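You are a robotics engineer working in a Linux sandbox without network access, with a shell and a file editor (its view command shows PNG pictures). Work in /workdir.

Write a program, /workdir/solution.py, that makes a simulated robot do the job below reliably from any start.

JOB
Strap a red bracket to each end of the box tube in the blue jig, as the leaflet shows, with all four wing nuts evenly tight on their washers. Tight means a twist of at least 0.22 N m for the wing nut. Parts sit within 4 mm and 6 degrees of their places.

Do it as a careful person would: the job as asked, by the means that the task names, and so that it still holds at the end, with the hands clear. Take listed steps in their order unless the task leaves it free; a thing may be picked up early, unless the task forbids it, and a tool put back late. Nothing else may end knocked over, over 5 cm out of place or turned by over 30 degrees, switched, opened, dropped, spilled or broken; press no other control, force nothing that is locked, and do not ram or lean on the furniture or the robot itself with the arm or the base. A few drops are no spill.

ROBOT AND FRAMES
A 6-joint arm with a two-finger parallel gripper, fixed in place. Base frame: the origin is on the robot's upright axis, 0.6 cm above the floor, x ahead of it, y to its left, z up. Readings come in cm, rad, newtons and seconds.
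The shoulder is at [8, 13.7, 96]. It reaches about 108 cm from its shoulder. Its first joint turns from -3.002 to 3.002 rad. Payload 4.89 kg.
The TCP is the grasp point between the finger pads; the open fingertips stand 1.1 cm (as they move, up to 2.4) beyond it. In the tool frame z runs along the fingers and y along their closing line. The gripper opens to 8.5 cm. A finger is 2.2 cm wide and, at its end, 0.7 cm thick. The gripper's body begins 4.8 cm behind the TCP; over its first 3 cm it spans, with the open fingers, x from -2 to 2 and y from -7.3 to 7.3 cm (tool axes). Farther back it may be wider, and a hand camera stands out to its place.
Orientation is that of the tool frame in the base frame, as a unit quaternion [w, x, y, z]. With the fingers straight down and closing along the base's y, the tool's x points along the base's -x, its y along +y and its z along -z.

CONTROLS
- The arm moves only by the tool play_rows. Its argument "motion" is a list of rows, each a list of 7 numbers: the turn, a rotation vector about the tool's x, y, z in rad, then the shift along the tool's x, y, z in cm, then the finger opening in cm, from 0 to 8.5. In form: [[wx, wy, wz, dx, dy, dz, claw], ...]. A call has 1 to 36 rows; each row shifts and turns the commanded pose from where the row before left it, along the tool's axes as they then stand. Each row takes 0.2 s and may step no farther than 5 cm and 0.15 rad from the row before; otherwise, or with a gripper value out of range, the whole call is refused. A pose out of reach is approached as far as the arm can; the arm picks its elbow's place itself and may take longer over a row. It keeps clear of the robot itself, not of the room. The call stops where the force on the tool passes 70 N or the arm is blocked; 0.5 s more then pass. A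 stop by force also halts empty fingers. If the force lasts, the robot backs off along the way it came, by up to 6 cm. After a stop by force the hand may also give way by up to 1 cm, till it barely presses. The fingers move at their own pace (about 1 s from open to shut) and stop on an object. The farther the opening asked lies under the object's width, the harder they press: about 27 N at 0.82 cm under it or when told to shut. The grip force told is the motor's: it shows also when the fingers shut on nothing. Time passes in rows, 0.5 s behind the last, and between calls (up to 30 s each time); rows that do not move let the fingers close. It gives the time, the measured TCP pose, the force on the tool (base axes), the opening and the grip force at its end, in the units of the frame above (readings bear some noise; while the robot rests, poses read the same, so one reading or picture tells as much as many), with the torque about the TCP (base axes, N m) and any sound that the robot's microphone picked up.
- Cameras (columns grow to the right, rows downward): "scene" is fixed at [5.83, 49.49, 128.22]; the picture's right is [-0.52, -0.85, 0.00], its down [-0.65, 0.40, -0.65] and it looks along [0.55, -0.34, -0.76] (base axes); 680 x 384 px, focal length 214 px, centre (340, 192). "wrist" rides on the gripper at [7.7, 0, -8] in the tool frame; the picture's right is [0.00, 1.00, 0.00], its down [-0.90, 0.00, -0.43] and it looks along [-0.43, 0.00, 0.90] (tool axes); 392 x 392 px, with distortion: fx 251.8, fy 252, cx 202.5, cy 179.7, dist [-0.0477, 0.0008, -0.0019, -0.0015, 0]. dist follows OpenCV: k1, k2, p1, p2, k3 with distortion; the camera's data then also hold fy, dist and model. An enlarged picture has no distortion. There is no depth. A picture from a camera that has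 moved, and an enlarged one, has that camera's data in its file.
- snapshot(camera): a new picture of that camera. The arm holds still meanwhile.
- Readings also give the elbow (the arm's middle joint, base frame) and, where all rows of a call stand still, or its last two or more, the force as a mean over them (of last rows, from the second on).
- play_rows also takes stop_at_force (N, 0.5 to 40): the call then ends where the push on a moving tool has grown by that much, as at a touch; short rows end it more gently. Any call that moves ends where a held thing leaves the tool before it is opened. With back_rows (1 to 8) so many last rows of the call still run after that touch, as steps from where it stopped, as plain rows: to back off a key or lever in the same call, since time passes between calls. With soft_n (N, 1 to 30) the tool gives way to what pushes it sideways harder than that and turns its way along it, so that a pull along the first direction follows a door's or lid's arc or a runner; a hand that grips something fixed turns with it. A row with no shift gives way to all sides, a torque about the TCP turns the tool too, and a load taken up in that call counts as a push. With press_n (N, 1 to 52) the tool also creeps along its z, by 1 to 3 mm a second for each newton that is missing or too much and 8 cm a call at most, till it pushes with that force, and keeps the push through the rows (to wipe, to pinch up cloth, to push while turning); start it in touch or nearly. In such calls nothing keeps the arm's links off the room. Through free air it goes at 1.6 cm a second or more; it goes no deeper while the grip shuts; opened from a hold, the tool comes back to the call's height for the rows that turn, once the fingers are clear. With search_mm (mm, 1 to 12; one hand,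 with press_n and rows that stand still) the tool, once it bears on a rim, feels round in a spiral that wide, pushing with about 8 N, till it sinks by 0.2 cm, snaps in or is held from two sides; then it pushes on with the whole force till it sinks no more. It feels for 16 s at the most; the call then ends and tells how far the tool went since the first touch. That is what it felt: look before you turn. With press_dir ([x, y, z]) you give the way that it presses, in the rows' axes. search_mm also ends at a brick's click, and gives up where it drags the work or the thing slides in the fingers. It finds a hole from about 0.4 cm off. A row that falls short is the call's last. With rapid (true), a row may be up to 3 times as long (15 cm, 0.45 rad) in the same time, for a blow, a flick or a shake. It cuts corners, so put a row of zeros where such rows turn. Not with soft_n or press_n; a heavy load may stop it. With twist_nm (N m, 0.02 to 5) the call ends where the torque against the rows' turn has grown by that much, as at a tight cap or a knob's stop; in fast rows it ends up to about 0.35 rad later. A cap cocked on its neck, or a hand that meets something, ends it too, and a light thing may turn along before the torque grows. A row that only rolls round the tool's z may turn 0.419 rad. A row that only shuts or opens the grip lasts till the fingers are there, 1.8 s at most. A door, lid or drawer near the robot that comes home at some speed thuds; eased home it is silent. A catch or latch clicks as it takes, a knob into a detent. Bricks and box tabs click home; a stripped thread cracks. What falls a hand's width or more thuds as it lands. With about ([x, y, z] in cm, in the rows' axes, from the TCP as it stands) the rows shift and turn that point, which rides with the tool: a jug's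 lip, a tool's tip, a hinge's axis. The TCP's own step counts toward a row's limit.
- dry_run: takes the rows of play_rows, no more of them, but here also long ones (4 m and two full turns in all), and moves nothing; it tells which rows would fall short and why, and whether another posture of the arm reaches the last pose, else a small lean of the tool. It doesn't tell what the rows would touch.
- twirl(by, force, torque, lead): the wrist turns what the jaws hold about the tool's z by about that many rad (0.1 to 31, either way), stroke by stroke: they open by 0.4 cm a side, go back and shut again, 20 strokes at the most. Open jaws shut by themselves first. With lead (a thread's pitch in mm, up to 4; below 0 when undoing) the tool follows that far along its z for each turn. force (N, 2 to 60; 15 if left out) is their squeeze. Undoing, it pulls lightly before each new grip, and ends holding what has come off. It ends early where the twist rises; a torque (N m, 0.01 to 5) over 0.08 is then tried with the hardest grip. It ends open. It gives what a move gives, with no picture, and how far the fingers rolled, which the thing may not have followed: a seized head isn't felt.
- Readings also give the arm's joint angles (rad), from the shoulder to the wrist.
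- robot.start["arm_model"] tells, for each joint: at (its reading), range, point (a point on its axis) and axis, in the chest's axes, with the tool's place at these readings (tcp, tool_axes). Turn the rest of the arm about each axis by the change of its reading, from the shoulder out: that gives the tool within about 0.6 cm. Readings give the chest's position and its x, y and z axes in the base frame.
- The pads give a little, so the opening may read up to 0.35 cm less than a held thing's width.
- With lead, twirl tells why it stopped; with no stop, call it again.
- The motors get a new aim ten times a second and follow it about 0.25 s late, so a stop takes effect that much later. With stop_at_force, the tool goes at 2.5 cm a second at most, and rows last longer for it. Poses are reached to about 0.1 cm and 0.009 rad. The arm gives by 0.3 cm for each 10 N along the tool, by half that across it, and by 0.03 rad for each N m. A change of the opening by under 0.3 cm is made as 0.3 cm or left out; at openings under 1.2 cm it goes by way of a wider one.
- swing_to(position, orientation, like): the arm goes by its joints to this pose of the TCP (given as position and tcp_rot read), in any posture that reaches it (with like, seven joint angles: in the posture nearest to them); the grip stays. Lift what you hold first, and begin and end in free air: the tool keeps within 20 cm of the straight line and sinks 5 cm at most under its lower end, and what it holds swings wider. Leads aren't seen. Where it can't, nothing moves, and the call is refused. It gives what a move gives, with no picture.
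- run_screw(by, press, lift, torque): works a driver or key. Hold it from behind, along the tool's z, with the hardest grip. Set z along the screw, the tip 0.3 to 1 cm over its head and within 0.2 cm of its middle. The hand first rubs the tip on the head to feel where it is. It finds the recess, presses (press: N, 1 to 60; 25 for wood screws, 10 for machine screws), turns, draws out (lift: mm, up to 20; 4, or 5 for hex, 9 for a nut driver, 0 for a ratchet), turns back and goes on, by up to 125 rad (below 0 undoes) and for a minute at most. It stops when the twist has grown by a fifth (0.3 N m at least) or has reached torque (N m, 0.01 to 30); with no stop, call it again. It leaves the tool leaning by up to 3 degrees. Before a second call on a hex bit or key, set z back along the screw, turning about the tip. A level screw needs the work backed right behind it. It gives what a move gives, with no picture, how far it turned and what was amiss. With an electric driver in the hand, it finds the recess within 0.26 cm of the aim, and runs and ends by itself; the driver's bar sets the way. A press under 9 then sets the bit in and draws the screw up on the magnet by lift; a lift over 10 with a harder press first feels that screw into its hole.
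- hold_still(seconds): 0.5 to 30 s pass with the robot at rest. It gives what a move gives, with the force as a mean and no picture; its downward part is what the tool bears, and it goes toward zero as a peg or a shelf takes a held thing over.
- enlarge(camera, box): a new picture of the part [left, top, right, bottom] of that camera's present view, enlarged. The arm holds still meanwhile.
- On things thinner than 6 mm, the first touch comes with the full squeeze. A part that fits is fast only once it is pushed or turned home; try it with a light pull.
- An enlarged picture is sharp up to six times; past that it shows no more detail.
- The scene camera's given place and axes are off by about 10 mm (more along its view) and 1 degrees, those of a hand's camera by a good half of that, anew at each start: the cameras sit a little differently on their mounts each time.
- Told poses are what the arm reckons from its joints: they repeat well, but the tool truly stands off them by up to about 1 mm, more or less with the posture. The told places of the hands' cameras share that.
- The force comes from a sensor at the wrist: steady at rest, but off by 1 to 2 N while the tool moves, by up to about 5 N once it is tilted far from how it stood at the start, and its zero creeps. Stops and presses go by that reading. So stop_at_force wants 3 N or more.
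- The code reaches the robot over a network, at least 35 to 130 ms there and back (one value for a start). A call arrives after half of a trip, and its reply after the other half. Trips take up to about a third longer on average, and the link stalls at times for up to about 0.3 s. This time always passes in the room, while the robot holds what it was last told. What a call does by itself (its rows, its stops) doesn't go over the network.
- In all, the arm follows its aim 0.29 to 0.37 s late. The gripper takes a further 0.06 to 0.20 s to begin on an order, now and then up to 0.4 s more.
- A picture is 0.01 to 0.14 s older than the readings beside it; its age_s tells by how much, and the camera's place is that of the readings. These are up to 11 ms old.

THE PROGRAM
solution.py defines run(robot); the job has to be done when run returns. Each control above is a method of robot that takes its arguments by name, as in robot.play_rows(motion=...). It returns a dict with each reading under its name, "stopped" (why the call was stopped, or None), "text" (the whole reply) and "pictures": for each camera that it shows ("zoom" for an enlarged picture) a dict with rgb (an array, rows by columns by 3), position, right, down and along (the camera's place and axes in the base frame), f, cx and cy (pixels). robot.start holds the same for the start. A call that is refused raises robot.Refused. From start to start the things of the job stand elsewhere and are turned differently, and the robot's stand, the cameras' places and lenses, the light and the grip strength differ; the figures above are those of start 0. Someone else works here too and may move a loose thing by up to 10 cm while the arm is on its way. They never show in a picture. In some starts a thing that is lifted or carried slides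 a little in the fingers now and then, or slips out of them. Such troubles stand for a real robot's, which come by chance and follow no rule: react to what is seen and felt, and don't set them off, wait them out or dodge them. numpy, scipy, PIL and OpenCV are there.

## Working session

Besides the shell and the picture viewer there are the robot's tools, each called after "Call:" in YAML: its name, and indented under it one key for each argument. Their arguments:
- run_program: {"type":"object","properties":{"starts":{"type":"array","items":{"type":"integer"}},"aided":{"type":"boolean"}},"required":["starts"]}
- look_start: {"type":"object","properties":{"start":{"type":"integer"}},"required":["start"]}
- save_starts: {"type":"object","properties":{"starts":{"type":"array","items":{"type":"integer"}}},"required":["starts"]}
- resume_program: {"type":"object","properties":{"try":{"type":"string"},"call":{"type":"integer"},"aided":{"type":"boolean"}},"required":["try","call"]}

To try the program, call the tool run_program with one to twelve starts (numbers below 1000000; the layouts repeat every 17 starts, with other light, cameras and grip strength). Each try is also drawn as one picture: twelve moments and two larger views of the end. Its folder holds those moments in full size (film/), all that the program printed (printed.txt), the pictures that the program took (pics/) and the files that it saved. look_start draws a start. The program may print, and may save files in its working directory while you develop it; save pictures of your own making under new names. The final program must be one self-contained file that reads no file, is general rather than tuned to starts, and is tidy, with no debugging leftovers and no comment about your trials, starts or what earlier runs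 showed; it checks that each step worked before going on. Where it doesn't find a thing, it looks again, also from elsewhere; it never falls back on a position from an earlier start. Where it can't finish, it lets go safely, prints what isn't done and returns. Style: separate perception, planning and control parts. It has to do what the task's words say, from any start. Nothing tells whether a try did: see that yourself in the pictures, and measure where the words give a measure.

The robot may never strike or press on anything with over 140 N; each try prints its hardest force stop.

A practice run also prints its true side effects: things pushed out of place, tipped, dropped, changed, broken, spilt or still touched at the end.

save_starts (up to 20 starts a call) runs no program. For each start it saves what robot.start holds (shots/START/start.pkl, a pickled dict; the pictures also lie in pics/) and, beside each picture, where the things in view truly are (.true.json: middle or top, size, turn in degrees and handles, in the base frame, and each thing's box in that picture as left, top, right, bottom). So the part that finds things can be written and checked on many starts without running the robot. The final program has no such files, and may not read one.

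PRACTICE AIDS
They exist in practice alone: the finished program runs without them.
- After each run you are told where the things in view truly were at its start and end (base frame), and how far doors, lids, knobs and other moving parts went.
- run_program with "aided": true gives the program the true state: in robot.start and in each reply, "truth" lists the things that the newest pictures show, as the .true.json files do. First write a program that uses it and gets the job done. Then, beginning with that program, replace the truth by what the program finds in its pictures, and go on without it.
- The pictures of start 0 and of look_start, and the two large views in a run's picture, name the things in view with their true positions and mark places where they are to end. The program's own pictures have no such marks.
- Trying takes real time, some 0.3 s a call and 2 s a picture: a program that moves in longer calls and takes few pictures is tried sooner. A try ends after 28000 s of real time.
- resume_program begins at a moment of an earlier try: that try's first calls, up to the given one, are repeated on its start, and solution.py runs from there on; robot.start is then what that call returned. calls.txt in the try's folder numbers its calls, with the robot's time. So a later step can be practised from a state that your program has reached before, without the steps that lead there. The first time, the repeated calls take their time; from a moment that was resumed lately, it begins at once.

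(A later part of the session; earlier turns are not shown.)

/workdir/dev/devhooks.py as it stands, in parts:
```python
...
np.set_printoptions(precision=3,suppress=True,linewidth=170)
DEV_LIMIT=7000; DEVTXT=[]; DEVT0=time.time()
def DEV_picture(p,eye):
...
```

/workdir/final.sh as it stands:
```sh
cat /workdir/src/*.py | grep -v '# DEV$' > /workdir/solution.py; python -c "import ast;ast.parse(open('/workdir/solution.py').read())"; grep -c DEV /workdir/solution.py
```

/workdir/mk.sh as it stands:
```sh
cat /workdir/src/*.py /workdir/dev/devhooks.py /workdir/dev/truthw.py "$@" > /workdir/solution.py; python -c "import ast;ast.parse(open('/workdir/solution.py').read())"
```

```bash
cd /workdir && cat src/e1_detect.py src/e2_jig.py src/e3_search.py
```

```text
def log_colour(rgb):
    return np.log(np.asarray(rgb, np.float32) + 12)


def square(centre, radius, count=5):
    ticks = np.linspace(-radius, radius, count)
    return centre + np.array([(x, y, 0) for x in ticks for y in ticks])


def tint_match(picture, kind, world):
    """How well each pixel has the colour of a kind of thing, from 0 to 1; the green bench is the standard."""
    if kind not in picture.tints:
        tints = log_colour(picture.rgb) @ np.array([[1 / 3, 1, 0], [1 / 3, -1, 1], [1 / 3, 0, -1]], np.float32)
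        tints = cv2.GaussianBlur(tints, (0, 0), 1.0)
        pixels = np.stack(np.meshgrid(*map(np.arange, picture.size)), -1)[::6, ::6]
        bare = world.on_bench(picture.on_level(pixels, world.bench))
        bare &= ~picture.covered(Boxes.join([picture.hand, world.obstacles()[1:]]))[::6, ::6]
        bench = tints[::6, ::6][bare | (bare.sum() < 30)]
        bench = np.median(bench[bench[:, 1] <= np.percentile(bench[:, 1], 70)], axis=0)
        mean, spread = np.array(kind.tint, np.float32)
        picture.tints[kind] = (255 * np.exp(-(((tints - bench - mean) / spread) ** 2).sum(2) / 2)).astype(np.uint8)
    return picture.tints[kind].astype(np.float32) / 255


def level_field(picture, spots, kind, world, but):
    """On a level grid, a picture's edge directions (doubled angles) and the kind's colour; and where it sees.

    The edges of known things are damped. spots is a grid twice as fine as the result.
    """
    uv = picture.project(spots)
    tensor = picture.slopes(0.4 * kind.cell * picture.pixels_per_cm(spots.mean((0, 1))))
    solid = world.obstacles(*but)
    open_view = 1 - picture.covered(Boxes.join([picture.hand, solid[solid.tops() > spots[0, 0, 2] + 1]])).astype(np.float32)
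    seen = sample(open_view, uv) * picture.holds(uv)
    picture.trace(open_view, world.drawn(*but), 0.2, 3)
    power = tensor[..., 0] + tensor[..., 2]
    distinct = sample(open_view * power / (power + FAINT_EDGE ** 2), uv) * seen
    xx, xy, yy = np.moveaxis(sample(tensor, uv), -1, 0)
    along_y, along_x = np.gradient(uv, axis=(0, 1))
    du, dv = np.moveaxis(along_x + 1j * along_y, -1, 0)
    doubled = xx * du * du + 2 * xy * du * dv + yy * dv * dv
    doubled *= distinct / (xx * abs(du) ** 2 + 2 * xy * (du * dv.conj()).real + yy * abs(dv) ** 2 + 1e-12)
    tint = seen * (sample(tint_match(picture, kind, world), uv) - 0.4 if kind.tint else 0)
    field = cv2.GaussianBlur(np.stack([doubled.real, doubled.imag, tint, seen], -1).astype(np.float32), (0, 0), 0.8)
    field = cv2.resize(field, None, fx=0.5, fy=0.5, interpolation=cv2.INTER_AREA)
    return field[..., :3].copy(), field[..., 3].copy()


def level_template(kind, T, eye, z, half):
    """How a thing's edges and silhouette fall on such a grid around its middle, seen from the eye; and their weights."""
    shape, size = kind.shape, 2 * half + 1

    def cells(points):
        rays = apply(T, points) - eye
        return ((eye + rays * (z - eye[2]) / rays[..., 2:]) - apply(T, shape.middle))[..., :2] / kind.cell + half

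    index, weight = shape.edges_seen(apply(inv(T), eye))
    spots = cells(shape.points[index])
    tx, ty = unit(cells(shape.points[index] + 0.01 * shape.tangents[index]) - spots).T
    col, row = np.clip(spots.round().astype(int), 0, size - 1).T
    template = np.zeros((size, size, 4), np.float32)
    marks = np.column_stack([ty * ty - tx * tx, -2 * tx * ty, np.zeros_like(tx), np.ones_like(tx)])
    np.add.at(template, (row, col), marks * weight[:, None] / max(weight.sum(), 1))
    if kind.tint:
        body = np.zeros((size, size), np.float32)
        for piece in shape.pieces:
            cv2.fillConvexPoly(body, cv2.convexHull((16 * cells(piece)).astype(np.int32)), 1.0, shift=4)
        ring = cv2.dilate(body, np.ones((5, 5))) - body
        template[..., 2] = body / max(body.sum(), 1) - ring / max(ring.sum(), 1)
    return template[..., :3].copy(), template[..., 3].copy()


def sweep(pictures, kind, rotations, centre, radius, world, but=(), most=4):
    """Tries a kind of thing in these rotations all over a level square; gives the best (score, pose) pairs."""
    shape, cell, floor = kind.shape, kind.cell, centre[2]
    poses = [shape.resting(R, centre, floor) for R in rotations]
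    z = float(np.median([apply(T, shape.middle)[2] for T in poses]))
    half, wide = int(1.3 * shape.radius / cell), math.ceil(radius / cell)
    ticks = (np.arange(4 * (half + wide) + 2) - 0.5) * cell / 2 - (half + wide) * cell
    X, Y = np.meshgrid(centre[0] + ticks, centre[1] + ticks)
    match, seen = np.zeros((2, len(poses), 2 * wide + 1, 2 * wide + 1), np.float32)
    fields = [level_field(picture, np.stack([X, Y, np.full_like(X, z)], -1), kind, world, but) for picture in pictures]
    signs = [field[..., 2] > 0.2 if kind.tint else np.hypot(field[..., 0], field[..., 1]) > 0.3 for field, _ in fields]
    if max((sign[half // 2:-half // 2, half // 2:-half // 2].sum() for sign in signs), default=0) < half:
        return []
    for picture, (field, view) in zip(pictures, fields):
        for k, T in enumerate(poses):
            template, weights = level_template(kind, T, picture.eye, z, half)
            match[k] += cv2.matchTemplate(field, template, cv2.TM_CCORR)
            seen[k] += cv2.matchTemplate(view, weights, cv2.TM_CCORR)
    scores, found = match / (np.maximum(seen, 0.7) + 0.2), []
    for _ in range(most):
        k, row, col = np.unravel_index(scores.argmax(), scores.shape)
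        found.append((float(scores[k, row, col]), shifted(poses[k], np.array([col - wide, row - wide, 0]) * cell)))
        alike = np.einsum("aij,bij->ab", rotations, (poses[k] @ kind.twins)[:, :3, :3]).max(1) > 2.85
        scores[alike | (wide > 20), max(0, row - 4):row + 5, max(0, col - 4):col + 5] = -1
    return found


def upright_jig(T):
    """The jig's pose, level and with its y axis pointing away from the robot."""
    x = T[:3, 0] * np.sign(T[:2, 1] @ T[:2, 3])
    return pose(frame_zx(EZ, x), T[:3, 3])


def blue_patches(picture):
    """Poses in which the jig would fill one of the picture's blue patches; its size tells its distance."""
    colour = cv2.GaussianBlur(log_colour(picture.rgb), (0, 0), 1.2)
    blue = np.minimum(colour[..., 2] - colour[..., 0], 2 * (colour[..., 2] - colour[..., 1]))
    blue = (blue - np.median(blue)) * ~picture.covered(picture.hand)
    poses = []
    for level in (0.12, 0.2, 0.3, 0.42):
        mask = cv2.morphologyEx((blue > level).astype(np.uint8), cv2.MORPH_CLOSE, np.ones((3, 3)))
        for contour in cv2.findContours(mask, cv2.RETR_EXTERNAL, cv2.CHAIN_APPROX_NONE)[0]:
            rays = picture.rays(contour[:, 0])
            if cv2.contourArea(contour) < 150 or rays[:, 2].max() > -0.2:
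                continue
            middle, sides, degrees = cv2.minAreaRect((rays[:, :2] / -rays[:, 2:]).astype(np.float32))
            drop = 27.2 / max(sides)
            if 1.5 < max(sides) / min(sides) < 2.6 and 15 < drop < 100:
                turn = rad(degrees) + (sides[1] > sides[0]) * math.pi / 2
                poses.append(pose(rot(EZ * turn), picture.eye + drop * np.append(middle, -1)))
    return poses


def fit_jig(picture, guesses):
    """The best fit of the jig from rough guesses, with its score."""
    rough = [fit(JIG, T, [picture], (1.5, 1.0, 0.7, 0.5, 0.3, 0.2), LEVEL) for T in guesses]
    return max(rough, key=lambda found: found[1], default=(None, 0.0))


def calibrate(sightings, height=None):
    """From (picture, jig pose) pairs: how the hand's camera really sits against its told pose, and the jig's pose.

    height is that of the jig's plate, if it is known.
    """
    matches = []
    for picture, T in sightings:
        index, _, uv, normal = picture.edges(JIG, T)
        miss, distinct = find_edges(picture, uv, normal, 2.0)
        good = (distinct > 0.4) & (np.abs(miss) < 1)
        matches.append((picture, JIG.points[index][good], (uv + normal * miss[:, None])[good], normal[good]))
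    first = upright_jig(sightings[0][1])

    def unpack(x):
        return pose(rot(x[:3]), x[3:6]), first @ pose(rot(x[6:9]), x[9:])

    def misses(x):
        correction, jig = unpack(x)
        rows = [np.repeat([x[6] / 3e-3, x[7] / 3e-3, 0 if height is None else (jig[2, 3] - height) / 0.02], 100)]
        for picture, points, uv, normal in matches:
            local = apply(inv(picture.told @ correction) @ jig, points)
            rows.append(250 * ((local[:, :2] / local[:, 2:] + (picture.centre - uv) / picture.f) * normal).sum(1))
        return np.concatenate(rows)

    result = optimize.least_squares(misses, np.zeros(12), x_scale="jac", loss="soft_l1", f_scale=0.7)
    correction, jig = unpack(result.x)
    return correction, upright_jig(jig)


def best_views(pictures, points, screens, count, least):
    """The pictures that show these points best, from different sides; each shows at least that share of them."""
    merits, centre = [], points.mean(0)
    for picture in pictures:
        inside = points[picture.holds(picture.project(points))]
        shown = np.sum(Boxes.join([picture.hand, screens]).entry(picture.eye, inside) > 0.99) / len(points)
        steep = unit(picture.eye - centre)[2]
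        merits.append((shown >= least) * (shown * steep) ** 2 * min(picture.pixels_per_cm(centre), 16) ** 0.5)
    merits, chosen = np.array(merits), []
    while len(chosen) < count and merits.max(initial=0) > 0:
        best = merits.argmax()
        chosen.append(pictures[best])
        merits *= [0.5 if angle_between(p.eye - centre, chosen[-1].eye - centre) < 0.25 else 1 for p in pictures]
        merits[best] = 0
    return chosen


def guess(kind, pictures, rotations, centre, radius, world, but=(), most=4):
    """Rough (score, pose) pairs for such a thing lying, or kept on its board, in a square round a point."""
    over = np.append(centre[:2], world.bench + (8 if kind.small or any(thing.fitted for thing in world.things) else 2))
    floors = {round(world.floor(point, *but), 1) for point in square(over, radius, 7)}
    levels = [(floor, rotations) for floor in (floors if kind.pinches else [world.bench])]
    if kind.perch:
        levels.append((world.bench + kind.perch, kind.lying([np.eye(3)])))
    found = [entry for floor, turns in levels
             for entry in sweep(pictures, kind, turns, np.append(centre[:2], floor), radius, world, but, most)]
    return sorted(found, key=lambda entry: -entry[0])


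def best_fit(kind, poses, pictures, world, but=()):
    """The best (pose, score) that fitting gives from some rough poses."""
    screens = world.obstacles(*but)[1:]

    def credible(T):
        """A small thing that is mostly hidden has too few edges to go by."""
        shown, whole = (sum(picture.edges(kind.shape, T, s)[1].sum() for picture in pictures) for s in (screens, None))
        return shown > 0.38 * whole

    fits = [fit(kind.shape, T, pictures, (2 * kind.cell, *NEAR), FLAT if kind in BOARDS else FREE, screens) for T in poses]
    return next(((T, score) for T, score in sorted(fits, key=lambda found: -found[1])
                 if world.has_room(kind, T, *but) and (not kind.small or credible(T))), (None, 0.0))


def at_rest(thing, T, score, pictures, world):
    """The (pose, score) in which a thing lies exactly on what is under it, if that suits as well as the given one."""
    kind, shape = thing.kind, thing.shape
    middle = apply(T, shape.middle)
    for floor in (world.floor(middle + 0.1 * EZ, thing), world.bench + (kind.perch or 0)):
        level = shape.resting(kind.level(T[:3, :3]), middle, floor)
        if np.abs(apply(level, shape.corners) - apply(T, shape.corners)).max() < 0.28:
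            found = fit(shape, level, pictures, NEAR[2:], FLAT, world.obstacles(thing)[1:])
            DEV("at rest", score, found[1], "dz", apply(level, shape.middle)[2] - middle[2], "turn", gap(level, T)[1])  # DEV
            if found[1] > 0.8 * score:
                return found[0], max(score, found[1])
    return T, score


def recognise(thing, pictures, world):
    """The best (pose, score) for a thing in some close pictures of the place where it is thought to be."""
    kind = thing.kind

    def best_like(T):
        return best_fit(kind, [T] + [T @ change for change in kind.lookalikes], pictures, world, [thing])

    best = best_like(thing.pose)
    for rotations in (kind.lying, kind.tumbled) if kind.pinches else [lambda: [thing.pose[:3, :3]]]:
        if best[1] < kind.sure + 0.12 * (kind is NUT) and not thing.fitted:
            guesses = guess(kind, pictures, rotations(), thing.middle, 1 + 0.25 * kind.shape.radius, world, [thing], 10)
            T, score = best_fit(kind, [T for _, T in guesses[:12]], pictures, world, [thing])
            if score > best[1]:
                best = max((T, score), best_like(T), key=lambda found: found[1])
            DEV("recognise", kind.name, rotations.__name__, best[1])  # DEV
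    return best if best[0] is None else at_rest(thing, *best, pictures, world)


def fit_in_hand(thing, picture, pinch):
    """The (pose, score) of a held thing, which may have slid or swung about the pinch; the less, the likelier."""
    def merit(found):
        shift, turn = gap(pinch, found[0] @ inv(thing.pose) @ pinch)
        return found[1] - 0.14 * shift - 0.3 * turn

    swings = [pinch[:3, 1] * turn for turn in (0.08, 0.2, 0.4)] + [thing.pose[:3, 2] * turn for turn in (0.06, 0.12)]
    starts = ([thing.pose] + [turned(thing.pose, s * swing, pinch[:3, 3]) for swing in swings for s in (1, -1)]
              + [shifted(thing.pose, far * pinch[:3, [2, 0, 1]] @ heading(k * math.pi / 3)) for far in (0.4, 0.8) for k in range(6)])
    slack = (0.04, 0.1, 0.04, 0.15, 0.03, 0.1)
    return max((fit(thing.shape, T, [picture], NEAR, slack, about=pinch) for T in starts), key=merit)


def boards_under(brackets, bench):
    """Rough (score, pose) pairs for the batten board, which the brackets on it all but hide."""
    poses = [bracket.pose @ inv(pose(rot(EZ * math.pi / 2), (x + 0.65, 0, 0))) for bracket in brackets for x in BATTENS]
    poses = [pose(frame_zx(EZ, T[:3, 0]), (*T[:2, 3], bench)) for T in poses if T[2, 2] > 0.9]
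    return [(0.5 * sum(gap(T, other)[0] < 1 for other in poses), T) for T in poses]


def scan(kind, pictures, world, tile=9.0):
    """Where on the bench the pictures show such a thing that is not yet known, as (merit, score, pose)."""
    screens, found = world.obstacles()[1:], []
    guesses = boards_under(world.loose(BRACKET), world.bench) if kind is BATTEN_BOARD else []
    for centre in square(world.jig[:3, 3], 8 * tile, 9):
        points = square(centre + 0.5 * EZ, tile)
        points = points[world.on_bench(points, 1.0)]
        views = best_views(pictures, points, screens, 3, 0.15) if len(points) else []
        guesses += guess(kind, views, kind.lying(), centre, tile, world) if views else []
    for rough, T in sorted(guesses, key=lambda entry: -entry[0]):
        if len(found) < 14 and world.on_bench(apply(T, kind.shape.middle), 1.0) and world.has_room(kind, T):
            views = best_views(pictures, apply(T, kind.shape.points[::9]), screens, 4, 0.35)
            T, score = best_fit(kind, [T], views, world)
            found.append((score + 0.7 * rough, score, T))
    return [entry for entry in found if entry[1] > 0]


def find_clutter(pictures, world, cell=0.25):
    """Spots on the bench with edges that no known thing explains, as (strength, place)."""
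    X, Y = np.meshgrid(*(np.arange(low, high, cell) for low, high in BENCH.T))
    spots = apply(world.jig, np.stack([X, Y, np.full_like(X, 0.5)], -1))
    total, views = np.zeros((2, *X.shape))
    solid = world.obstacles()[1:]
    raised = solid[(solid.half[:, 2] > 0.65) | (solid.half[:, :2].min(1) < 4)]
    for picture in pictures:
        scale = picture.pixels_per_cm(picture.on_level(picture.size / 2, world.bench))
        bare = 1 - picture.covered(Boxes.join([picture.hand, raised]).grown(0.15)).astype(np.float32)
        picture.trace(bare, world.drawn(), 0, int(3 + 0.35 * scale))
        power = picture.slopes(0.06 * scale)[..., ::2].sum(2) ** 2
        uv = picture.project(spots)
        weight = picture.holds(uv) * unit(picture.eye - spots)[..., 2] ** 4 * min(scale, 14)
        total += weight * world.on_bench(picture.on_level(uv, world.bench), 0.7) * sample(bare * power / (power + 0.07 ** 4), uv)
        views += weight * (0.4 + 0.6 * sample(bare, uv))
    strength = cv2.GaussianBlur(total, (0, 0), 0.8 / cell) / (cv2.GaussianBlur(views, (0, 0), 0.8 / cell) + 1)
    peaks = (strength == cv2.dilate(strength, np.ones((13, 13)))) & (strength > 0.1)
    return list(zip(strength[peaks], spots[peaks]))


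def find_leaflet(pictures, world):
    """The pose of the leaflet, which stands at the bench's back."""
    shape = LEAFLET.shape
    guesses = [world.jig @ pose(None, (x, BENCH[1, 1] - 13, -PLATE)) for x in range(-20, 21, 5)]
    views = best_views(pictures, apply(guesses[4], shape.points[::9]), Boxes.around([]), 4, 0.1)
    fits = [fit(shape, T, views, (3, 3, 2, 1.5, 1, 0.6, 0.3, 0.2), FLAT) for T in guesses]
    return max(fits, key=lambda found: found[1])[0]


def candidates(kind, pictures, world, thorough):
    """Yields the poses in which the pictures seem to show such a thing that is not yet known, the likeliest first."""
    found = []
    if kind is NUT or (kind.small and thorough):
        found = [(2 * strength + 0.2, kind.shape.resting(np.eye(3), place, world.floor(place)))
                 for strength, place in find_clutter(pictures, world) if strength > 0.17]
    if kind is not NUT or thorough:
        found += [(merit, T) for merit, score, T in scan(kind, pictures, world) if score > 0.55 * kind.sure]
    places = []
    for merit, T in sorted(found, key=lambda entry: -entry[0]):
        place = apply(T, kind.shape.middle)
        if all(norm(place - other) > 1.5 for other in places) and (kind is NUT or world.has_room(kind, T)):
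            DEV("candidate", kind.name, merit, apply(inv(world.jig), place).round(1))  # DEV
            places.append(place)
            yield max(T @ kind.twins, key=lambda twin: twin[:3, 0] @ world.jig[:3, 0] + twin[2, 2])
```

```bash
cd /workdir && sed -i 's/^DEV_LIMIT=7000/DEV_LIMIT=9000/' dev/devhooks.py && sh final.sh; python -m pyflakes solution.py 2>&1 | head; sh mk.sh dev/full.py && tail -5 solution.py && nproc && df -h /workdir | tail -1
```

```text
0
python3.13: No module named pyflakes
    for t in things:
        if not any(u['name']==t['name'] and norm(np.subtract(u['centre'],t['centre']))<1 for u in out): out.append(t)
    return out
DEV_plain=run
def run(robot): DEV_run(DEV_plain,robot)
2
/dev/vda        252G  8.6G   73G  11% /
```

Call:
run_program:
  starts: [102,103,104,106,107,108,109,110,111,112,113,116]

```text
start 102: the program ran to its end; ended at 2082 s after 1110 calls; force stops 0; side effects: none; picture: runs/044_start102/film.png
truly, at the start (base frame, cm): box tube middle [35.3, 80.0, 76.4], turned -171.0 degrees; black bolt strap middle [73.2, 66.7, 73.9], turned -49.0 degrees; red angle bracket middle [47.4, 70.9, 77.2], turned -123.0 degrees; large washer middle [78.8, 36.9, 75.7], turned -138.0 degrees; large washer middle [82.8, 32.4, 75.7], turned -138.0 degrees; black bolt strap middle [82.4, 53.2, 73.9], turned -62.0 degrees; red angle bracket middle [53.7, 66.8, 77.2], turned -123.0 degrees; large washer middle [82.6, 40.2, 75.7], turned -138.0 degrees; wing nut middle [81.2, 54.5, 74.4], turned -103.0 degrees; wing nut middle [84.1, 52.0, 74.2], turned 131.0 degrees; wing nut middle [80.7, 47.0, 74.3], turned 117.0 degrees; wing nut middle [68.5, 35.7, 74.2], turned -12.0 degrees
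truly, at the end (base frame, cm): box tube middle [65.9, 52.2, 77.5], turned 129.0 degrees; black bolt strap middle [59.9, 59.5, 77.9], turned 39.0 degrees; red angle bracket middle [72.0, 44.9, 78.9], turned 39.0 degrees; large washer middle [56.7, 56.9, 80.9], turned -54.0 degrees; large washer middle [68.6, 42.4, 80.9], turned -53.0 degrees; black bolt strap middle [71.8, 45.1, 77.9], turned 39.0 degrees; red angle bracket middle [59.8, 59.7, 78.9], turned -141.0 degrees; large washer middle [63.1, 62.1, 80.9], turned -117.0 degrees; large washer middle [74.9, 47.6, 80.9], turned -137.0 degrees; wing nut middle [68.6, 42.5, 82.0], turned -33.0 degrees; wing nut middle [63.1, 62.1, 82.0], turned 160.0 degrees; wing nut middle [56.7, 56.9, 82.0], turned -18.0 degrees; wing nut middle [74.9, 47.6, 82.0], turned -31.0 degrees; batten board middle [50.1, 69.2, 76.1], turned -32.0 degrees; peg board middle [79.0, 33.0, 74.7], turned -48.0 degrees; leaflet middle [87.5, 68.0, 88.1], turned -50.0 degrees
Setback: a move was cut short (stopped in row 11: the held thing left the tool; the commanded pose is now the measured one).
Setback: the fingers did not get the wing nut.
Setback: a move was cut short (stopped in row 10: the held thing left the tool; the commanded pose is now the measured one).
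Setback: the strap has been moved.
Setback: the strap has been moved.
Both brackets are strapped on, and all four wing nuts are tight.

start 103: the program ran to its end; ended at 1897 s after 919 calls; force stops 0; side effects: none; picture: runs/044_start103/film.png
truly, at the start (base frame, cm): box tube middle [-0.9, 70.6, 77.7], turned -116.0 degrees; black bolt strap middle [41.7, 69.9, 75.2], turned -26.0 degrees; red angle bracket middle [17.7, 74.7, 78.5], turned -150.0 degrees; large washer middle [60.1, 43.9, 77.0], turned -126.0 degrees; large washer middle [64.9, 40.4, 77.0], turned -126.0 degrees; black bolt strap middle [54.2, 62.2, 75.2], turned -20.0 degrees; red angle bracket middle [21.4, 68.2, 78.5], turned -150.0 degrees; large washer middle [63.0, 48.0, 77.0], turned -126.0 degrees; large washer middle [67.9, 44.5, 77.0], turned -126.0 degrees; wing nut middle [52.8, 57.0, 75.7], turned -37.0 degrees; wing nut middle [42.5, 36.2, 75.5], turned 1.0 degrees; wing nut middle [74.1, 50.0, 75.5], turned 55.0 degrees; wing nut middle [49.4, 40.5, 75.5], turned -145.0 degrees; batten board middle [19.3, 71.9, 77.4], turned -60.0 degrees
truly, at the end (base frame, cm): box tube middle [40.5, 53.9, 78.7], turned -30.0 degrees; black bolt strap middle [32.4, 58.6, 79.2], turned 60.0 degrees; red angle bracket middle [48.9, 49.0, 80.1], turned 60.0 degrees; large washer middle [34.5, 62.1, 82.1], turned -36.0 degrees; large washer middle [50.6, 52.6, 82.1], turned -21.0 degrees; black bolt strap middle [48.6, 49.1, 79.2], turned -120.0 degrees; red angle bracket middle [32.2, 58.7, 80.1], turned -121.0 degrees; large washer middle [30.3, 55.1, 82.1], turned -80.0 degrees; large washer middle [46.5, 45.5, 82.1], turned 58.0 degrees; wing nut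 middle [34.4, 62.1, 83.3], turned -7.0 degrees; wing nut middle [50.6, 52.6, 83.3], turned 161.0 degrees; wing nut middle [46.5, 45.6, 83.3], turned 154.0 degrees; wing nut middle [30.3, 55.0, 83.3], turned -3.0 degrees; batten board middle [19.3, 71.9, 77.4], turned -60.0 degrees; leaflet middle [53.7, 77.4, 89.4], turned -30.0 degrees; peg board middle [61.1, 40.1, 76.0], turned -36.0 degrees
Setback: the strap has been moved.
Both brackets are strapped on, and all four wing nuts are tight.

start 104: the program ran to its end; ended at 1858 s after 951 calls; force stops 0; side effects: none; picture: runs/044_start104/film.png
truly, at the start (base frame, cm): box tube middle [30.1, 75.3, 77.4], turned 145.0 degrees; black bolt strap middle [68.0, 59.4, 74.9], turned -22.0 degrees; red angle bracket middle [42.2, 61.8, 78.2], turned -139.0 degrees; large washer middle [80.1, 35.0, 76.7], turned -131.0 degrees; black bolt strap middle [77.4, 50.6, 74.9], turned -43.0 degrees; red angle bracket middle [47.2, 56.1, 78.2], turned -139.0 degrees; large washer middle [83.3, 38.8, 76.7], turned -131.0 degrees; wing nut middle [62.9, 24.6, 75.2], turned 168.0 degrees; wing nut middle [72.3, 20.0, 75.2], turned 2.0 degrees; wing nut middle [61.5, 33.0, 75.2], turned -9.0 degrees; square picket middle [82.2, 12.7, 85.1], turned -46.0 degrees; square picket middle [85.4, 15.9, 85.1], turned -46.0 degrees; square picket middle [88.7, 19.0, 85.1], turned -46.0 degrees; square picket middle [91.9, 22.1, 85.1], turned -46.0 degrees
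truly, at the end (base frame, cm): box tube middle [62.6, 47.4, 78.4], turned 134.0 degrees; black bolt strap middle [56.2, 54.1, 78.8], turned 43.0 degrees; red angle bracket middle [69.3, 40.4, 79.8], turned 43.0 degrees; large washer middle [53.2, 51.3, 81.8], turned 7.0 degrees; large washer middle [72.1, 43.4, 81.8], turned 28.0 degrees; black bolt strap middle [69.1, 40.6, 78.8], turned -137.0 degrees; red angle bracket middle [56.1, 54.3, 79.8], turned -137.0 degrees; large washer middle [59.2, 56.9, 81.8], turned -52.0 degrees; large washer middle [66.1, 37.8, 81.8], turned 15.0 degrees; wing nut middle [53.2, 51.3, 82.9], turned -25.0 degrees; wing nut middle [72.1, 43.4, 82.9], turned 147.0 degrees; wing nut middle [66.1, 37.8, 82.9], turned -41.0 degrees; wing nut middle [59.2, 56.9, 82.9], turned 150.0 degrees; batten board middle [44.3, 59.4, 77.1], turned -49.0 degrees; leaflet middle [78.0, 70.1, 89.1], turned -45.0 degrees; peg board middle [80.7, 31.1, 75.7], turned -41.0 degrees
Setback: a move was cut short (stopped in row 10: the held thing left the tool; the commanded pose is now the measured one).
Both brackets are strapped on, and all four wing nuts are tight.

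start 106: the program ran to its end; ended at 2222 s after 1152 calls; force stops 0; side effects: none; picture: runs/044_start106/film.png
truly, at the start (base frame, cm): box tube middle [30.5, 78.9, 77.6], turned -126.0 degrees; black bolt strap middle [67.4, 68.6, 75.2], turned -21.0 degrees; red angle bracket middle [45.0, 77.6, 78.4], turned -143.0 degrees; large washer middle [79.9, 45.9, 76.9], turned -124.0 degrees; large washer middle [84.9, 42.6, 76.9], turned -124.0 degrees; black bolt strap middle [76.6, 60.5, 75.2], turned -42.0 degrees; red angle bracket middle [49.5, 71.7, 78.4], turned -143.0 degrees; large washer middle [82.7, 50.1, 76.9], turned -124.0 degrees; large washer middle [87.7, 46.8, 76.9], turned -124.0 degrees; wing nut middle [60.1, 36.7, 75.5], turned 83.0 degrees; wing nut middle [76.0, 43.0, 76.7], turned -50.0 degrees; wing nut middle [92.7, 52.7, 75.5], turned 77.0 degrees; square picket middle [85.1, 22.9, 85.3], turned -41.0 degrees; square picket middle [88.0, 26.3, 85.3], turned -41.0 degrees; square picket middle [91.0, 29.7, 85.3], turned -41.0 degrees; square picket middle [93.9, 33.1, 85.3], turned -41.0 degrees
truly, at the end (base frame, cm): box tube middle [62.6, 55.7, 78.7], turned -41.0 degrees; black bolt strap middle [55.6, 61.7, 79.1], turned 48.0 degrees; red angle bracket middle [69.9, 49.3, 80.1], turned 49.0 degrees; large washer middle [52.8, 58.7, 82.1], turned -111.0 degrees; large washer middle [72.3, 52.5, 82.1], turned -40.0 degrees; black bolt strap middle [69.7, 49.5, 79.1], turned -131.0 degrees; red angle bracket middle [55.4, 61.9, 80.1], turned -132.0 degrees; large washer middle [58.3, 64.8, 82.1], turned 103.0 degrees; large washer middle [67.0, 46.4, 82.1], turned -170.0 degrees; wing nut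 middle [52.8, 58.7, 83.2], turned 169.0 degrees; wing nut middle [58.3, 64.8, 83.2], turned 163.0 degrees; wing nut middle [67.0, 46.4, 83.2], turned 142.0 degrees; wing nut middle [72.4, 52.6, 83.2], turned 154.0 degrees; batten board middle [46.9, 75.1, 77.3], turned -53.0 degrees; leaflet middle [77.2, 78.9, 89.4], turned -42.0 degrees; peg board middle [82.5, 41.4, 75.9], turned -30.0 degrees
Setback: a move was cut short (stopped in row 14: the held thing left the tool; the commanded pose is now the measured one).
Setback: a move was cut short (stopped in row 10: the held thing left the tool; the commanded pose is now the measured one).
Setback: the washer has been moved.
Setback: the washer has been moved.
Setback: the washer has been moved.
Setback: the washer has been moved.
Setback: the wing nut has been moved.
Both brackets are strapped on, and all four wing nuts are tight.

start 107: the program ran to its end; ended at 1901 s after 1017 calls; force stops 0; side effects: none; picture: runs/044_start107/film.png
truly, at the start (base frame, cm): box tube middle [20.4, 83.5, 76.6], turned 54.0 degrees; black bolt strap middle [55.0, 62.8, 74.1], turned -42.0 degrees; red angle bracket middle [28.6, 63.4, 77.4], turned -115.0 degrees; large washer middle [70.2, 44.1, 75.9], turned -131.0 degrees; large washer middle [74.8, 40.2, 75.9], turned -131.0 degrees; black bolt strap middle [64.7, 55.6, 74.1], turned -35.0 degrees; red angle bracket middle [35.4, 60.2, 77.4], turned -115.0 degrees; large washer middle [73.5, 47.9, 75.9], turned -131.0 degrees; large washer middle [78.0, 43.9, 75.9], turned -131.0 degrees; wing nut middle [54.9, 36.9, 74.5], turned -83.0 degrees; wing nut middle [70.0, 50.6, 74.3], turned -157.0 degrees; wing nut middle [65.8, 54.7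, 74.5], turned -172.0 degrees; wing nut middle [56.7, 26.0, 74.5], turned 132.0 degrees; square picket middle [75.7, 19.6, 84.3], turned -37.0 degrees; square picket middle [78.4, 23.3, 84.3], turned -37.0 degrees; square picket middle [81.1, 26.9, 84.3], turned -37.0 degrees
truly, at the end (base frame, cm): box tube middle [50.8, 50.6, 77.7], turned 143.0 degrees; black bolt strap middle [43.4, 56.1, 78.1], turned 53.0 degrees; red angle bracket middle [58.5, 44.9, 79.1], turned 52.0 degrees; large washer middle [45.9, 59.4, 81.1], turned -105.0 degrees; large washer middle [60.8, 48.2, 81.1], turned -29.0 degrees; black bolt strap middle [58.2, 45.0, 78.1], turned -128.0 degrees; red angle bracket middle [43.2, 56.1, 79.1], turned -127.0 degrees; large washer middle [40.9, 52.8, 81.1], turned 33.0 degrees; large washer middle [55.7, 41.7, 81.1], turned 38.0 degrees; wing nut middle [40.9, 52.8, 82.2], turned -21.0 degrees; wing nut middle [45.9, 59.4, 82.2], turned 162.0 degrees; wing nut middle [60.7, 48.3, 82.2], turned 156.0 degrees; wing nut middle [55.7, 41.8, 82.2], turned 148.0 degrees; batten board middle [31.4, 62.1, 76.3], turned -25.0 degrees; leaflet middle [65.2, 73.3, 88.4], turned -35.0 degrees; peg board middle [70.8, 40.3, 74.9], turned -41.0 degrees
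Setback: the tube has been moved.
Setback: the wing nut slipped out of the fingers.
Both brackets are strapped on, and all four wing nuts are tight.

start 108: the program ran to its end; ended at 1783 s after 928 calls; force stops 0; side effects: none; picture: runs/044_start108/film.png
truly, at the start (base frame, cm): box tube middle [39.7, 73.7, 76.9], turned -140.0 degrees; black bolt strap middle [59.0, 54.2, 74.4], turned -40.0 degrees; red angle bracket middle [43.1, 64.7, 77.7], turned -144.0 degrees; large washer middle [68.1, 23.5, 76.2], turned -129.0 degrees; large washer middle [72.8, 19.7, 76.2], turned -129.0 degrees; black bolt strap middle [67.2, 44.4, 74.4], turned -55.0 degrees; red angle bracket middle [47.5, 58.7, 77.7], turned -144.0 degrees; large washer middle [71.3, 27.3, 76.2], turned -129.0 degrees; large washer middle [75.9, 23.5, 76.2], turned -129.0 degrees; wing nut middle [70.5, 39.9, 74.7], turned -58.0 degrees; wing nut middle [68.3, 46.0, 74.7], turned 21.0 degrees; wing nut middle [70.2, 34.0, 74.7], turned 39.0 degrees; wing nut middle [50.9, 43.0, 75.4], turned -119.0 degrees; batten board middle [45.0, 62.2, 76.6], turned -54.0 degrees; leaflet middle [67.2, 63.4, 88.6], turned -48.0 degrees; peg board middle [68.8, 19.6, 75.2], turned -39.0 degrees
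truly, at the end (base frame, cm): box tube middle [54.5, 39.0, 77.9], turned 133.0 degrees; black bolt strap middle [48.1, 45.9, 78.4], turned 42.0 degrees; red angle bracket middle [61.0, 31.9, 79.3], turned 43.0 degrees; large washer middle [45.0, 43.2, 81.3], turned 56.0 degrees; large washer middle [57.9, 29.4, 81.3], turned -58.0 degrees; black bolt strap middle [60.9, 32.2, 78.4], turned -138.0 degrees; red angle bracket middle [48.0, 46.1, 79.3], turned -138.0 degrees; large washer middle [51.2, 48.7, 81.3], turned 26.0 degrees; large washer middle [63.9, 34.9, 81.3], turned -65.0 degrees; wing nut middle [63.9, 34.9, 82.4], turned -42.0 degrees; wing nut middle [57.9, 29.4, 82.4], turned 140.0 degrees; wing nut middle [45.1, 43.2, 82.4], turned 153.0 degrees; wing nut middle [51.2, 48.7, 82.4], turned -22.0 degrees; peg board middle [68.8, 19.6, 75.2], turned -39.0 degrees; batten board middle [45.0, 62.2, 76.6], turned -54.0 degrees; leaflet middle [67.2, 63.4, 88.6], turned -48.0 degrees
Setback: a move was cut short (stopped in row 4: the held thing left the tool; the commanded pose is now the measured one).
Both brackets are strapped on, and all four wing nuts are tight.

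start 109: the program ran to its end; ended at 1973 s after 972 calls; force stops 0; side effects: none; picture: runs/044_start109/film.png
truly, at the start (base frame, cm): box tube middle [14.0, 79.9, 76.3], turned -157.0 degrees; black bolt strap middle [48.5, 64.2, 73.8], turned -34.0 degrees; red angle bracket middle [23.8, 68.6, 77.1], turned -109.0 degrees; large washer middle [66.4, 37.9, 75.6], turned -138.0 degrees; large washer middle [70.4, 33.5, 75.6], turned -138.0 degrees; black bolt strap middle [62.9, 51.3, 73.8], turned -35.0 degrees; red angle bracket middle [30.9, 66.2, 77.1], turned -109.0 degrees; large washer middle [70.1, 41.3, 75.6], turned -138.0 degrees; large washer middle [74.1, 36.9, 75.6], turned -138.0 degrees; wing nut middle [67.7, 29.8, 75.3], turned 5.0 degrees; wing nut middle [54.3, 24.9, 74.0], turned -126.0 degrees; wing nut middle [58.8, 22.6, 74.1], turned -45.0 degrees; wing nut middle [77.2, 40.7, 74.1], turned 84.0 degrees; square picket middle [69.5, 14.6, 84.0], turned -41.0 degrees; peg board middle [66.6, 34.0, 74.6], turned -48.0 degrees; square picket middle [72.5, 18.0, 84.0], turned -41.0 degrees
truly, at the end (base frame, cm): box tube middle [47.2, 47.5, 77.3], turned 138.0 degrees; black bolt strap middle [40.2, 53.8, 77.8], turned 48.0 degrees; red angle bracket middle [54.4, 41.1, 78.7], turned 48.0 degrees; large washer middle [42.9, 56.8, 80.7], turned -132.0 degrees; large washer middle [57.0, 44.3, 80.7], turned -140.0 degrees; black bolt strap middle [54.2, 41.3, 77.8], turned -133.0 degrees; red angle bracket middle [40.1, 54.0, 78.7], turned -132.0 degrees; large washer middle [37.5, 50.7, 80.7], turned -119.0 degrees; large washer middle [51.4, 38.3, 80.7], turned -62.0 degrees; wing nut middle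 [57.0, 44.4, 81.9], turned -30.0 degrees; wing nut middle [43.0, 56.8, 81.9], turned -18.0 degrees; wing nut middle [37.4, 50.7, 81.9], turned -5.0 degrees; wing nut middle [51.4, 38.3, 81.9], turned 145.0 degrees; leaflet middle [66.5, 66.6, 88.0], turned -39.0 degrees; batten board middle [26.8, 67.6, 76.0], turned -19.0 degrees; peg board middle [66.6, 34.0, 74.6], turned -48.0 degrees
Setback: a move was cut short (stopped in row 23: the held thing left the tool; the commanded pose is now the measured one).
Setback: the wing nut has been moved.
Both brackets are strapped on, and all four wing nuts are tight.

start 110: the program ran to its end; ended at 3545 s after 1745 calls; force stops 0; side effects: rail nut0 on the floor; picture: runs/044_start110/film.png
truly, at the start (base frame, cm): box tube middle [30.5, 84.6, 76.1], turned 68.0 degrees; black bolt strap middle [65.2, 68.3, 73.6], turned -54.0 degrees; red angle bracket middle [49.0, 79.0, 76.9], turned -130.0 degrees; large washer middle [72.9, 36.1, 75.4], turned -142.0 degrees; large washer middle [76.6, 31.4, 75.4], turned -142.0 degrees; black bolt strap middle [74.4, 59.9, 73.6], turned -59.0 degrees; red angle bracket middle [54.8, 74.2, 76.9], turned -130.0 degrees; large washer middle [76.9, 39.2, 75.4], turned -142.0 degrees; large washer middle [80.6, 34.5, 75.4], turned -142.0 degrees; wing nut middle [58.5, 40.1, 74.0], turned -86.0 degrees; wing nut middle [79.5, 57.1, 73.9], turned -109.0 degrees; wing nut middle [65.4, 42.3, 74.6], turned -75.0 degrees; wing nut middle [85.0, 46.8, 74.0], turned -83.0 degrees
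truly, at the end (base frame, cm): box tube middle [59.8, 54.0, 77.2], turned 129.0 degrees; black bolt strap middle [53.9, 61.3, 77.6], turned 38.0 degrees; red angle bracket middle [65.9, 46.5, 78.6], turned 39.0 degrees; large washer middle [50.7, 58.8, 80.6], turned -158.0 degrees; large washer middle [62.5, 44.1, 80.6], turned -33.0 degrees; black bolt strap middle [65.7, 46.7, 77.6], turned -141.0 degrees; red angle bracket middle [53.7, 61.5, 78.6], turned -142.0 degrees; large washer middle [57.1, 63.8, 80.6], turned -117.0 degrees; large washer middle [68.9, 49.3, 80.6], turned -110.0 degrees; wing nut middle [50.7, 58.7, 81.7], turned 79.0 degrees; wing nut middle [57.1, 63.8, 81.7], turned -103.0 degrees; wing nut middle [68.9, 49.2, 81.7], turned -116.0 degrees; batten board middle [51.5, 76.9, 75.8], turned -40.0 degrees; leaflet middle [77.3, 76.4, 87.8], turned -50.0 degrees; peg board middle [72.8, 32.2, 74.4], turned -52.0 degrees; square picket middle [79.8, 20.7, 83.8], turned -51.0 degrees
Setback: the fingers did not get the wing nut.
Setback: the fingers did not get the wing nut.
Setback: a move was cut short (stopped in row 8: the held thing left the tool; the commanded pose is now the measured one).
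Setback: a move was cut short (stopped in row 5: the held thing left the tool; the commanded pose is now the measured one).
Setback: a move was cut short (stopped in row 12: the held thing left the tool; the commanded pose is now the measured one).
Setback: a move was cut short (stopped in row 5: the held thing left the tool; the commanded pose is now the measured one).
Setback: the fingers did not get the wing nut.
Setback: the fingers did not get the wing nut.
Setback: the fingers did not get the wing nut.
Setback: the fingers did not get the wing nut.
Setback: the fingers did not get the wing nut.
Setback: a wing nut is not where it was.
Setback: the fingers did not get the wing nut.
Stopped: no loose wing nut was found.
Not done: the right front wing nut is not in its place; the left rear wing nut is not tight; the left front wing nut is not tight; the right rear wing nut is not tight.

start 111: the program ran to its end; ended at 1735 s after 907 calls; force stops 0; side effects: none; picture: runs/044_start111/film.png
truly, at the start (base frame, cm): box tube middle [10.2, 84.8, 76.2], turned -140.0 degrees; black bolt strap middle [45.7, 80.9, 73.7], turned -33.0 degrees; red angle bracket middle [23.4, 83.3, 77.0], turned -128.0 degrees; large washer middle [67.2, 55.3, 75.5], turned -125.0 degrees; black bolt strap middle [59.0, 73.8, 73.7], turned -29.0 degrees; red angle bracket middle [29.3, 78.7, 77.0], turned -128.0 degrees; large washer middle [70.0, 59.4, 75.5], turned -125.0 degrees; wing nut middle [52.2, 68.3, 74.9], turned 117.0 degrees; wing nut middle [62.7, 52.5, 75.2], turned 124.0 degrees; wing nut middle [45.6, 49.4, 74.0], turned 168.0 degrees; wing nut middle [67.2, 45.9, 74.0], turned -120.0 degrees; square picket middle [70.1, 36.8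, 83.9], turned -35.0 degrees; square picket middle [72.7, 40.4, 83.9], turned -35.0 degrees; square picket middle [75.2, 44.1, 83.9], turned -35.0 degrees; square picket middle [77.8, 47.8, 83.9], turned -35.0 degrees
truly, at the end (base frame, cm): box tube middle [44.2, 67.0, 77.2], turned 145.0 degrees; black bolt strap middle [36.6, 72.5, 77.7], turned 55.0 degrees; red angle bracket middle [52.0, 61.5, 78.6], turned 54.0 degrees; large washer middle [38.9, 75.8, 80.6], turned 39.0 degrees; large washer middle [54.3, 64.9, 80.6], turned 40.0 degrees; black bolt strap middle [51.8, 61.6, 77.7], turned 54.0 degrees; red angle bracket middle [36.3, 72.6, 78.6], turned -125.0 degrees; large washer middle [34.2, 69.1, 80.6], turned -129.0 degrees; large washer middle [49.4, 58.3, 80.6], turned -107.0 degrees; wing nut middle [38.9, 75.8, 81.7], turned 178.0 degrees; wing nut middle [54.3, 64.9, 81.7], turned 168.0 degrees; wing nut middle [34.2, 69.1, 81.8], turned -177.0 degrees; wing nut middle [49.4, 58.3, 81.7], turned 163.0 degrees; peg board middle [63.3, 54.9, 74.5], turned -35.0 degrees; leaflet middle [54.6, 91.3, 87.9], turned -35.0 degrees; batten board middle [25.9, 81.3, 75.9], turned -38.0 degrees
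Setback: the wing nut has been moved.
Both brackets are strapped on, and all four wing nuts are tight.

start 112: the program ran to its end; ended at 2006 s after 1016 calls; force stops 0; side effects: none; picture: runs/044_start112/film.png
truly, at the start (base frame, cm): box tube middle [14.2, 82.3, 76.5], turned 57.0 degrees; black bolt strap middle [49.4, 74.4, 74.0], turned -26.0 degrees; red angle bracket middle [26.3, 74.4, 77.3], turned -105.0 degrees; black bolt strap middle [59.8, 65.9, 74.0], turned -39.0 degrees; red angle bracket middle [33.6, 72.4, 77.3], turned -105.0 degrees; wing nut middle [73.0, 39.8, 74.3], turned 175.0 degrees; wing nut middle [58.7, 62.6, 75.6], turned 88.0 degrees; square picket middle [75.9, 29.4, 84.2], turned -31.0 degrees; square picket middle [78.2, 33.3, 84.2], turned -31.0 degrees; square picket middle [80.6, 37.1, 84.2], turned -31.0 degrees; square picket middle [82.9, 41.0, 84.2], turned -31.0 degrees
truly, at the end (base frame, cm): box tube middle [48.1, 57.9, 77.5], turned -31.0 degrees; black bolt strap middle [40.2, 62.7, 78.0], turned 59.0 degrees; red angle bracket middle [56.4, 52.8, 78.9], turned 58.0 degrees; large washer middle [38.1, 59.3, 80.9], turned -143.0 degrees; large washer middle [54.0, 49.4, 80.9], turned -3.0 degrees; black bolt strap middle [56.2, 53.0, 78.0], turned -122.0 degrees; red angle bracket middle [40.1, 62.9, 78.9], turned -122.0 degrees; large washer middle [42.4, 66.3, 80.9], turned -129.0 degrees; large washer middle [58.3, 56.5, 80.9], turned -12.0 degrees; wing nut middle [54.0, 49.5, 82.1], turned -99.0 degrees; wing nut middle [38.1, 59.2, 82.1], turned -4.0 degrees; wing nut middle [42.4, 66.2, 82.0], turned 173.0 degrees; wing nut middle [58.3, 56.5, 82.0], turned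 146.0 degrees; batten board middle [29.4, 73.5, 76.2], turned -15.0 degrees; leaflet middle [61.1, 82.1, 88.2], turned -32.0 degrees; peg board middle [67.0, 46.3, 74.8], turned -27.0 degrees
Both brackets are strapped on, and all four wing nuts are tight.

start 113: the program ran to its end; ended at 1776 s after 905 calls; force stops 0; side effects: none; picture: runs/044_start113/film.png
truly, at the start (base frame, cm): box tube middle [87.1, 20.1, 76.2], turned -50.0 degrees; black bolt strap middle [81.7, -13.2, 73.7], turned -88.0 degrees; red angle bracket middle [75.1, 3.9, 77.0], turned -175.0 degrees; large washer middle [69.8, -43.7, 75.5], turned 175.0 degrees; large washer middle [69.3, -49.6, 75.5], turned 175.0 degrees; black bolt strap middle [81.7, -29.7, 73.7], turned -91.0 degrees; red angle bracket middle [75.7, -3.6, 77.0], turned -175.0 degrees; large washer middle [74.8, -44.1, 75.5], turned 175.0 degrees; large washer middle [74.3, -50.1, 75.5], turned 175.0 degrees; wing nut middle [76.4, -28.9, 74.2], turned -70.0 degrees; wing nut middle [55.4, -40.5, 74.0], turned -25.0 degrees; wing nut middle [62.3, -33.4, 74.7], turned 160.0 degrees; wing nut middle [82.0, -27.7, 74.0], turned 23.0 degrees; batten board middle [75.3, 0.8, 75.9], turned -85.0 degrees
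truly, at the end (base frame, cm): box tube middle [67.9, -21.6, 77.2], turned -90.0 degrees; black bolt strap middle [67.9, -12.1, 77.6], turned -1.0 degrees; red angle bracket middle [67.9, -31.1, 78.6], turned 0.0 degrees; large washer middle [72.0, -12.1, 80.6], turned -176.0 degrees; large washer middle [72.0, -30.9, 80.6], turned 177.0 degrees; black bolt strap middle [67.9, -30.9, 77.6], turned 179.0 degrees; red angle bracket middle [67.9, -11.8, 78.6], turned 180.0 degrees; large washer middle [63.8, -12.1, 80.6], turned 176.0 degrees; large washer middle [63.9, -30.8, 80.6], turned 180.0 degrees; wing nut middle [63.8, -12.1, 81.7], turned -87.0 degrees; wing nut middle [72.0, -30.9, 81.7], turned -88.0 degrees; wing nut middle [63.8, -30.8, 81.7], turned 52.0 degrees; wing nut middle [72.0, -12.2, 81.7], turned -88.0 degrees; batten board middle [75.3, 0.8, 75.9], turned -85.0 degrees; leaflet middle [94.5, -28.7, 87.9], turned -86.0 degrees; peg board middle [67.0, -46.4, 74.5], turned -95.0 degrees
Both brackets are strapped on, and all four wing nuts are tight.

start 116: the program ran to its end; ended at 2431 s after 1159 calls; force stops 0; side effects: none; picture: runs/044_start116/film.png
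truly, at the start (base frame, cm): box tube middle [33.9, 76.0, 77.1], turned 72.0 degrees; black bolt strap middle [71.7, 59.8, 74.6], turned -47.0 degrees; red angle bracket middle [53.9, 71.3, 77.9], turned -156.0 degrees; large washer middle [83.7, 28.8, 76.4], turned -134.0 degrees; large washer middle [88.0, 24.6, 76.4], turned -134.0 degrees; black bolt strap middle [80.5, 50.4, 74.6], turned -46.0 degrees; red angle bracket middle [57.0, 64.5, 77.9], turned -156.0 degrees; large washer middle [87.1, 32.4, 76.4], turned -134.0 degrees; large washer middle [91.5, 28.3, 76.4], turned -134.0 degrees; wing nut middle [78.0, 55.8, 74.9], turned -144.0 degrees; wing nut middle [80.9, 45.3, 76.2], turned 83.0 degrees; wing nut middle [84.0, 19.9, 76.1], turned 148.0 degrees; wing nut middle [73.5, 29.2, 74.9], turned 102.0 degrees
truly, at the end (base frame, cm): box tube middle [68.6, 45.2, 78.1], turned 132.0 degrees; black bolt strap middle [62.3, 52.1, 78.6], turned 42.0 degrees; red angle bracket middle [75.1, 38.2, 79.5], turned 42.0 degrees; large washer middle [59.3, 49.3, 81.5], turned -92.0 degrees; large washer middle [71.8, 35.7, 81.5], turned 23.0 degrees; black bolt strap middle [74.9, 38.4, 78.6], turned -138.0 degrees; red angle bracket middle [62.1, 52.2, 79.5], turned -138.0 degrees; large washer middle [65.3, 54.9, 81.5], turned -75.0 degrees; large washer middle [78.0, 41.1, 81.5], turned 24.0 degrees; wing nut middle [65.3, 54.9, 82.6], turned 147.0 degrees; wing nut middle [77.9, 41.1, 82.6], turned 145.0 degrees; wing nut middle [71.8, 35.7, 82.6], turned -39.0 degrees; wing nut middle [59.3, 49.3, 82.6], turned 157.0 degrees; leaflet middle [89.4, 61.8, 88.8], turned -46.0 degrees; batten board middle [55.2, 68.5, 76.8], turned -66.0 degrees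; peg board middle [84.1, 24.9, 75.4], turned -44.0 degrees
Setback: the strap is caught on something.
Setback: a move was cut short (stopped in row 23: the held thing left the tool; the commanded pose is now the measured one).
Setback: the wing nut has been moved.
Both brackets are strapped on, and all four wing nuts are tight.
```

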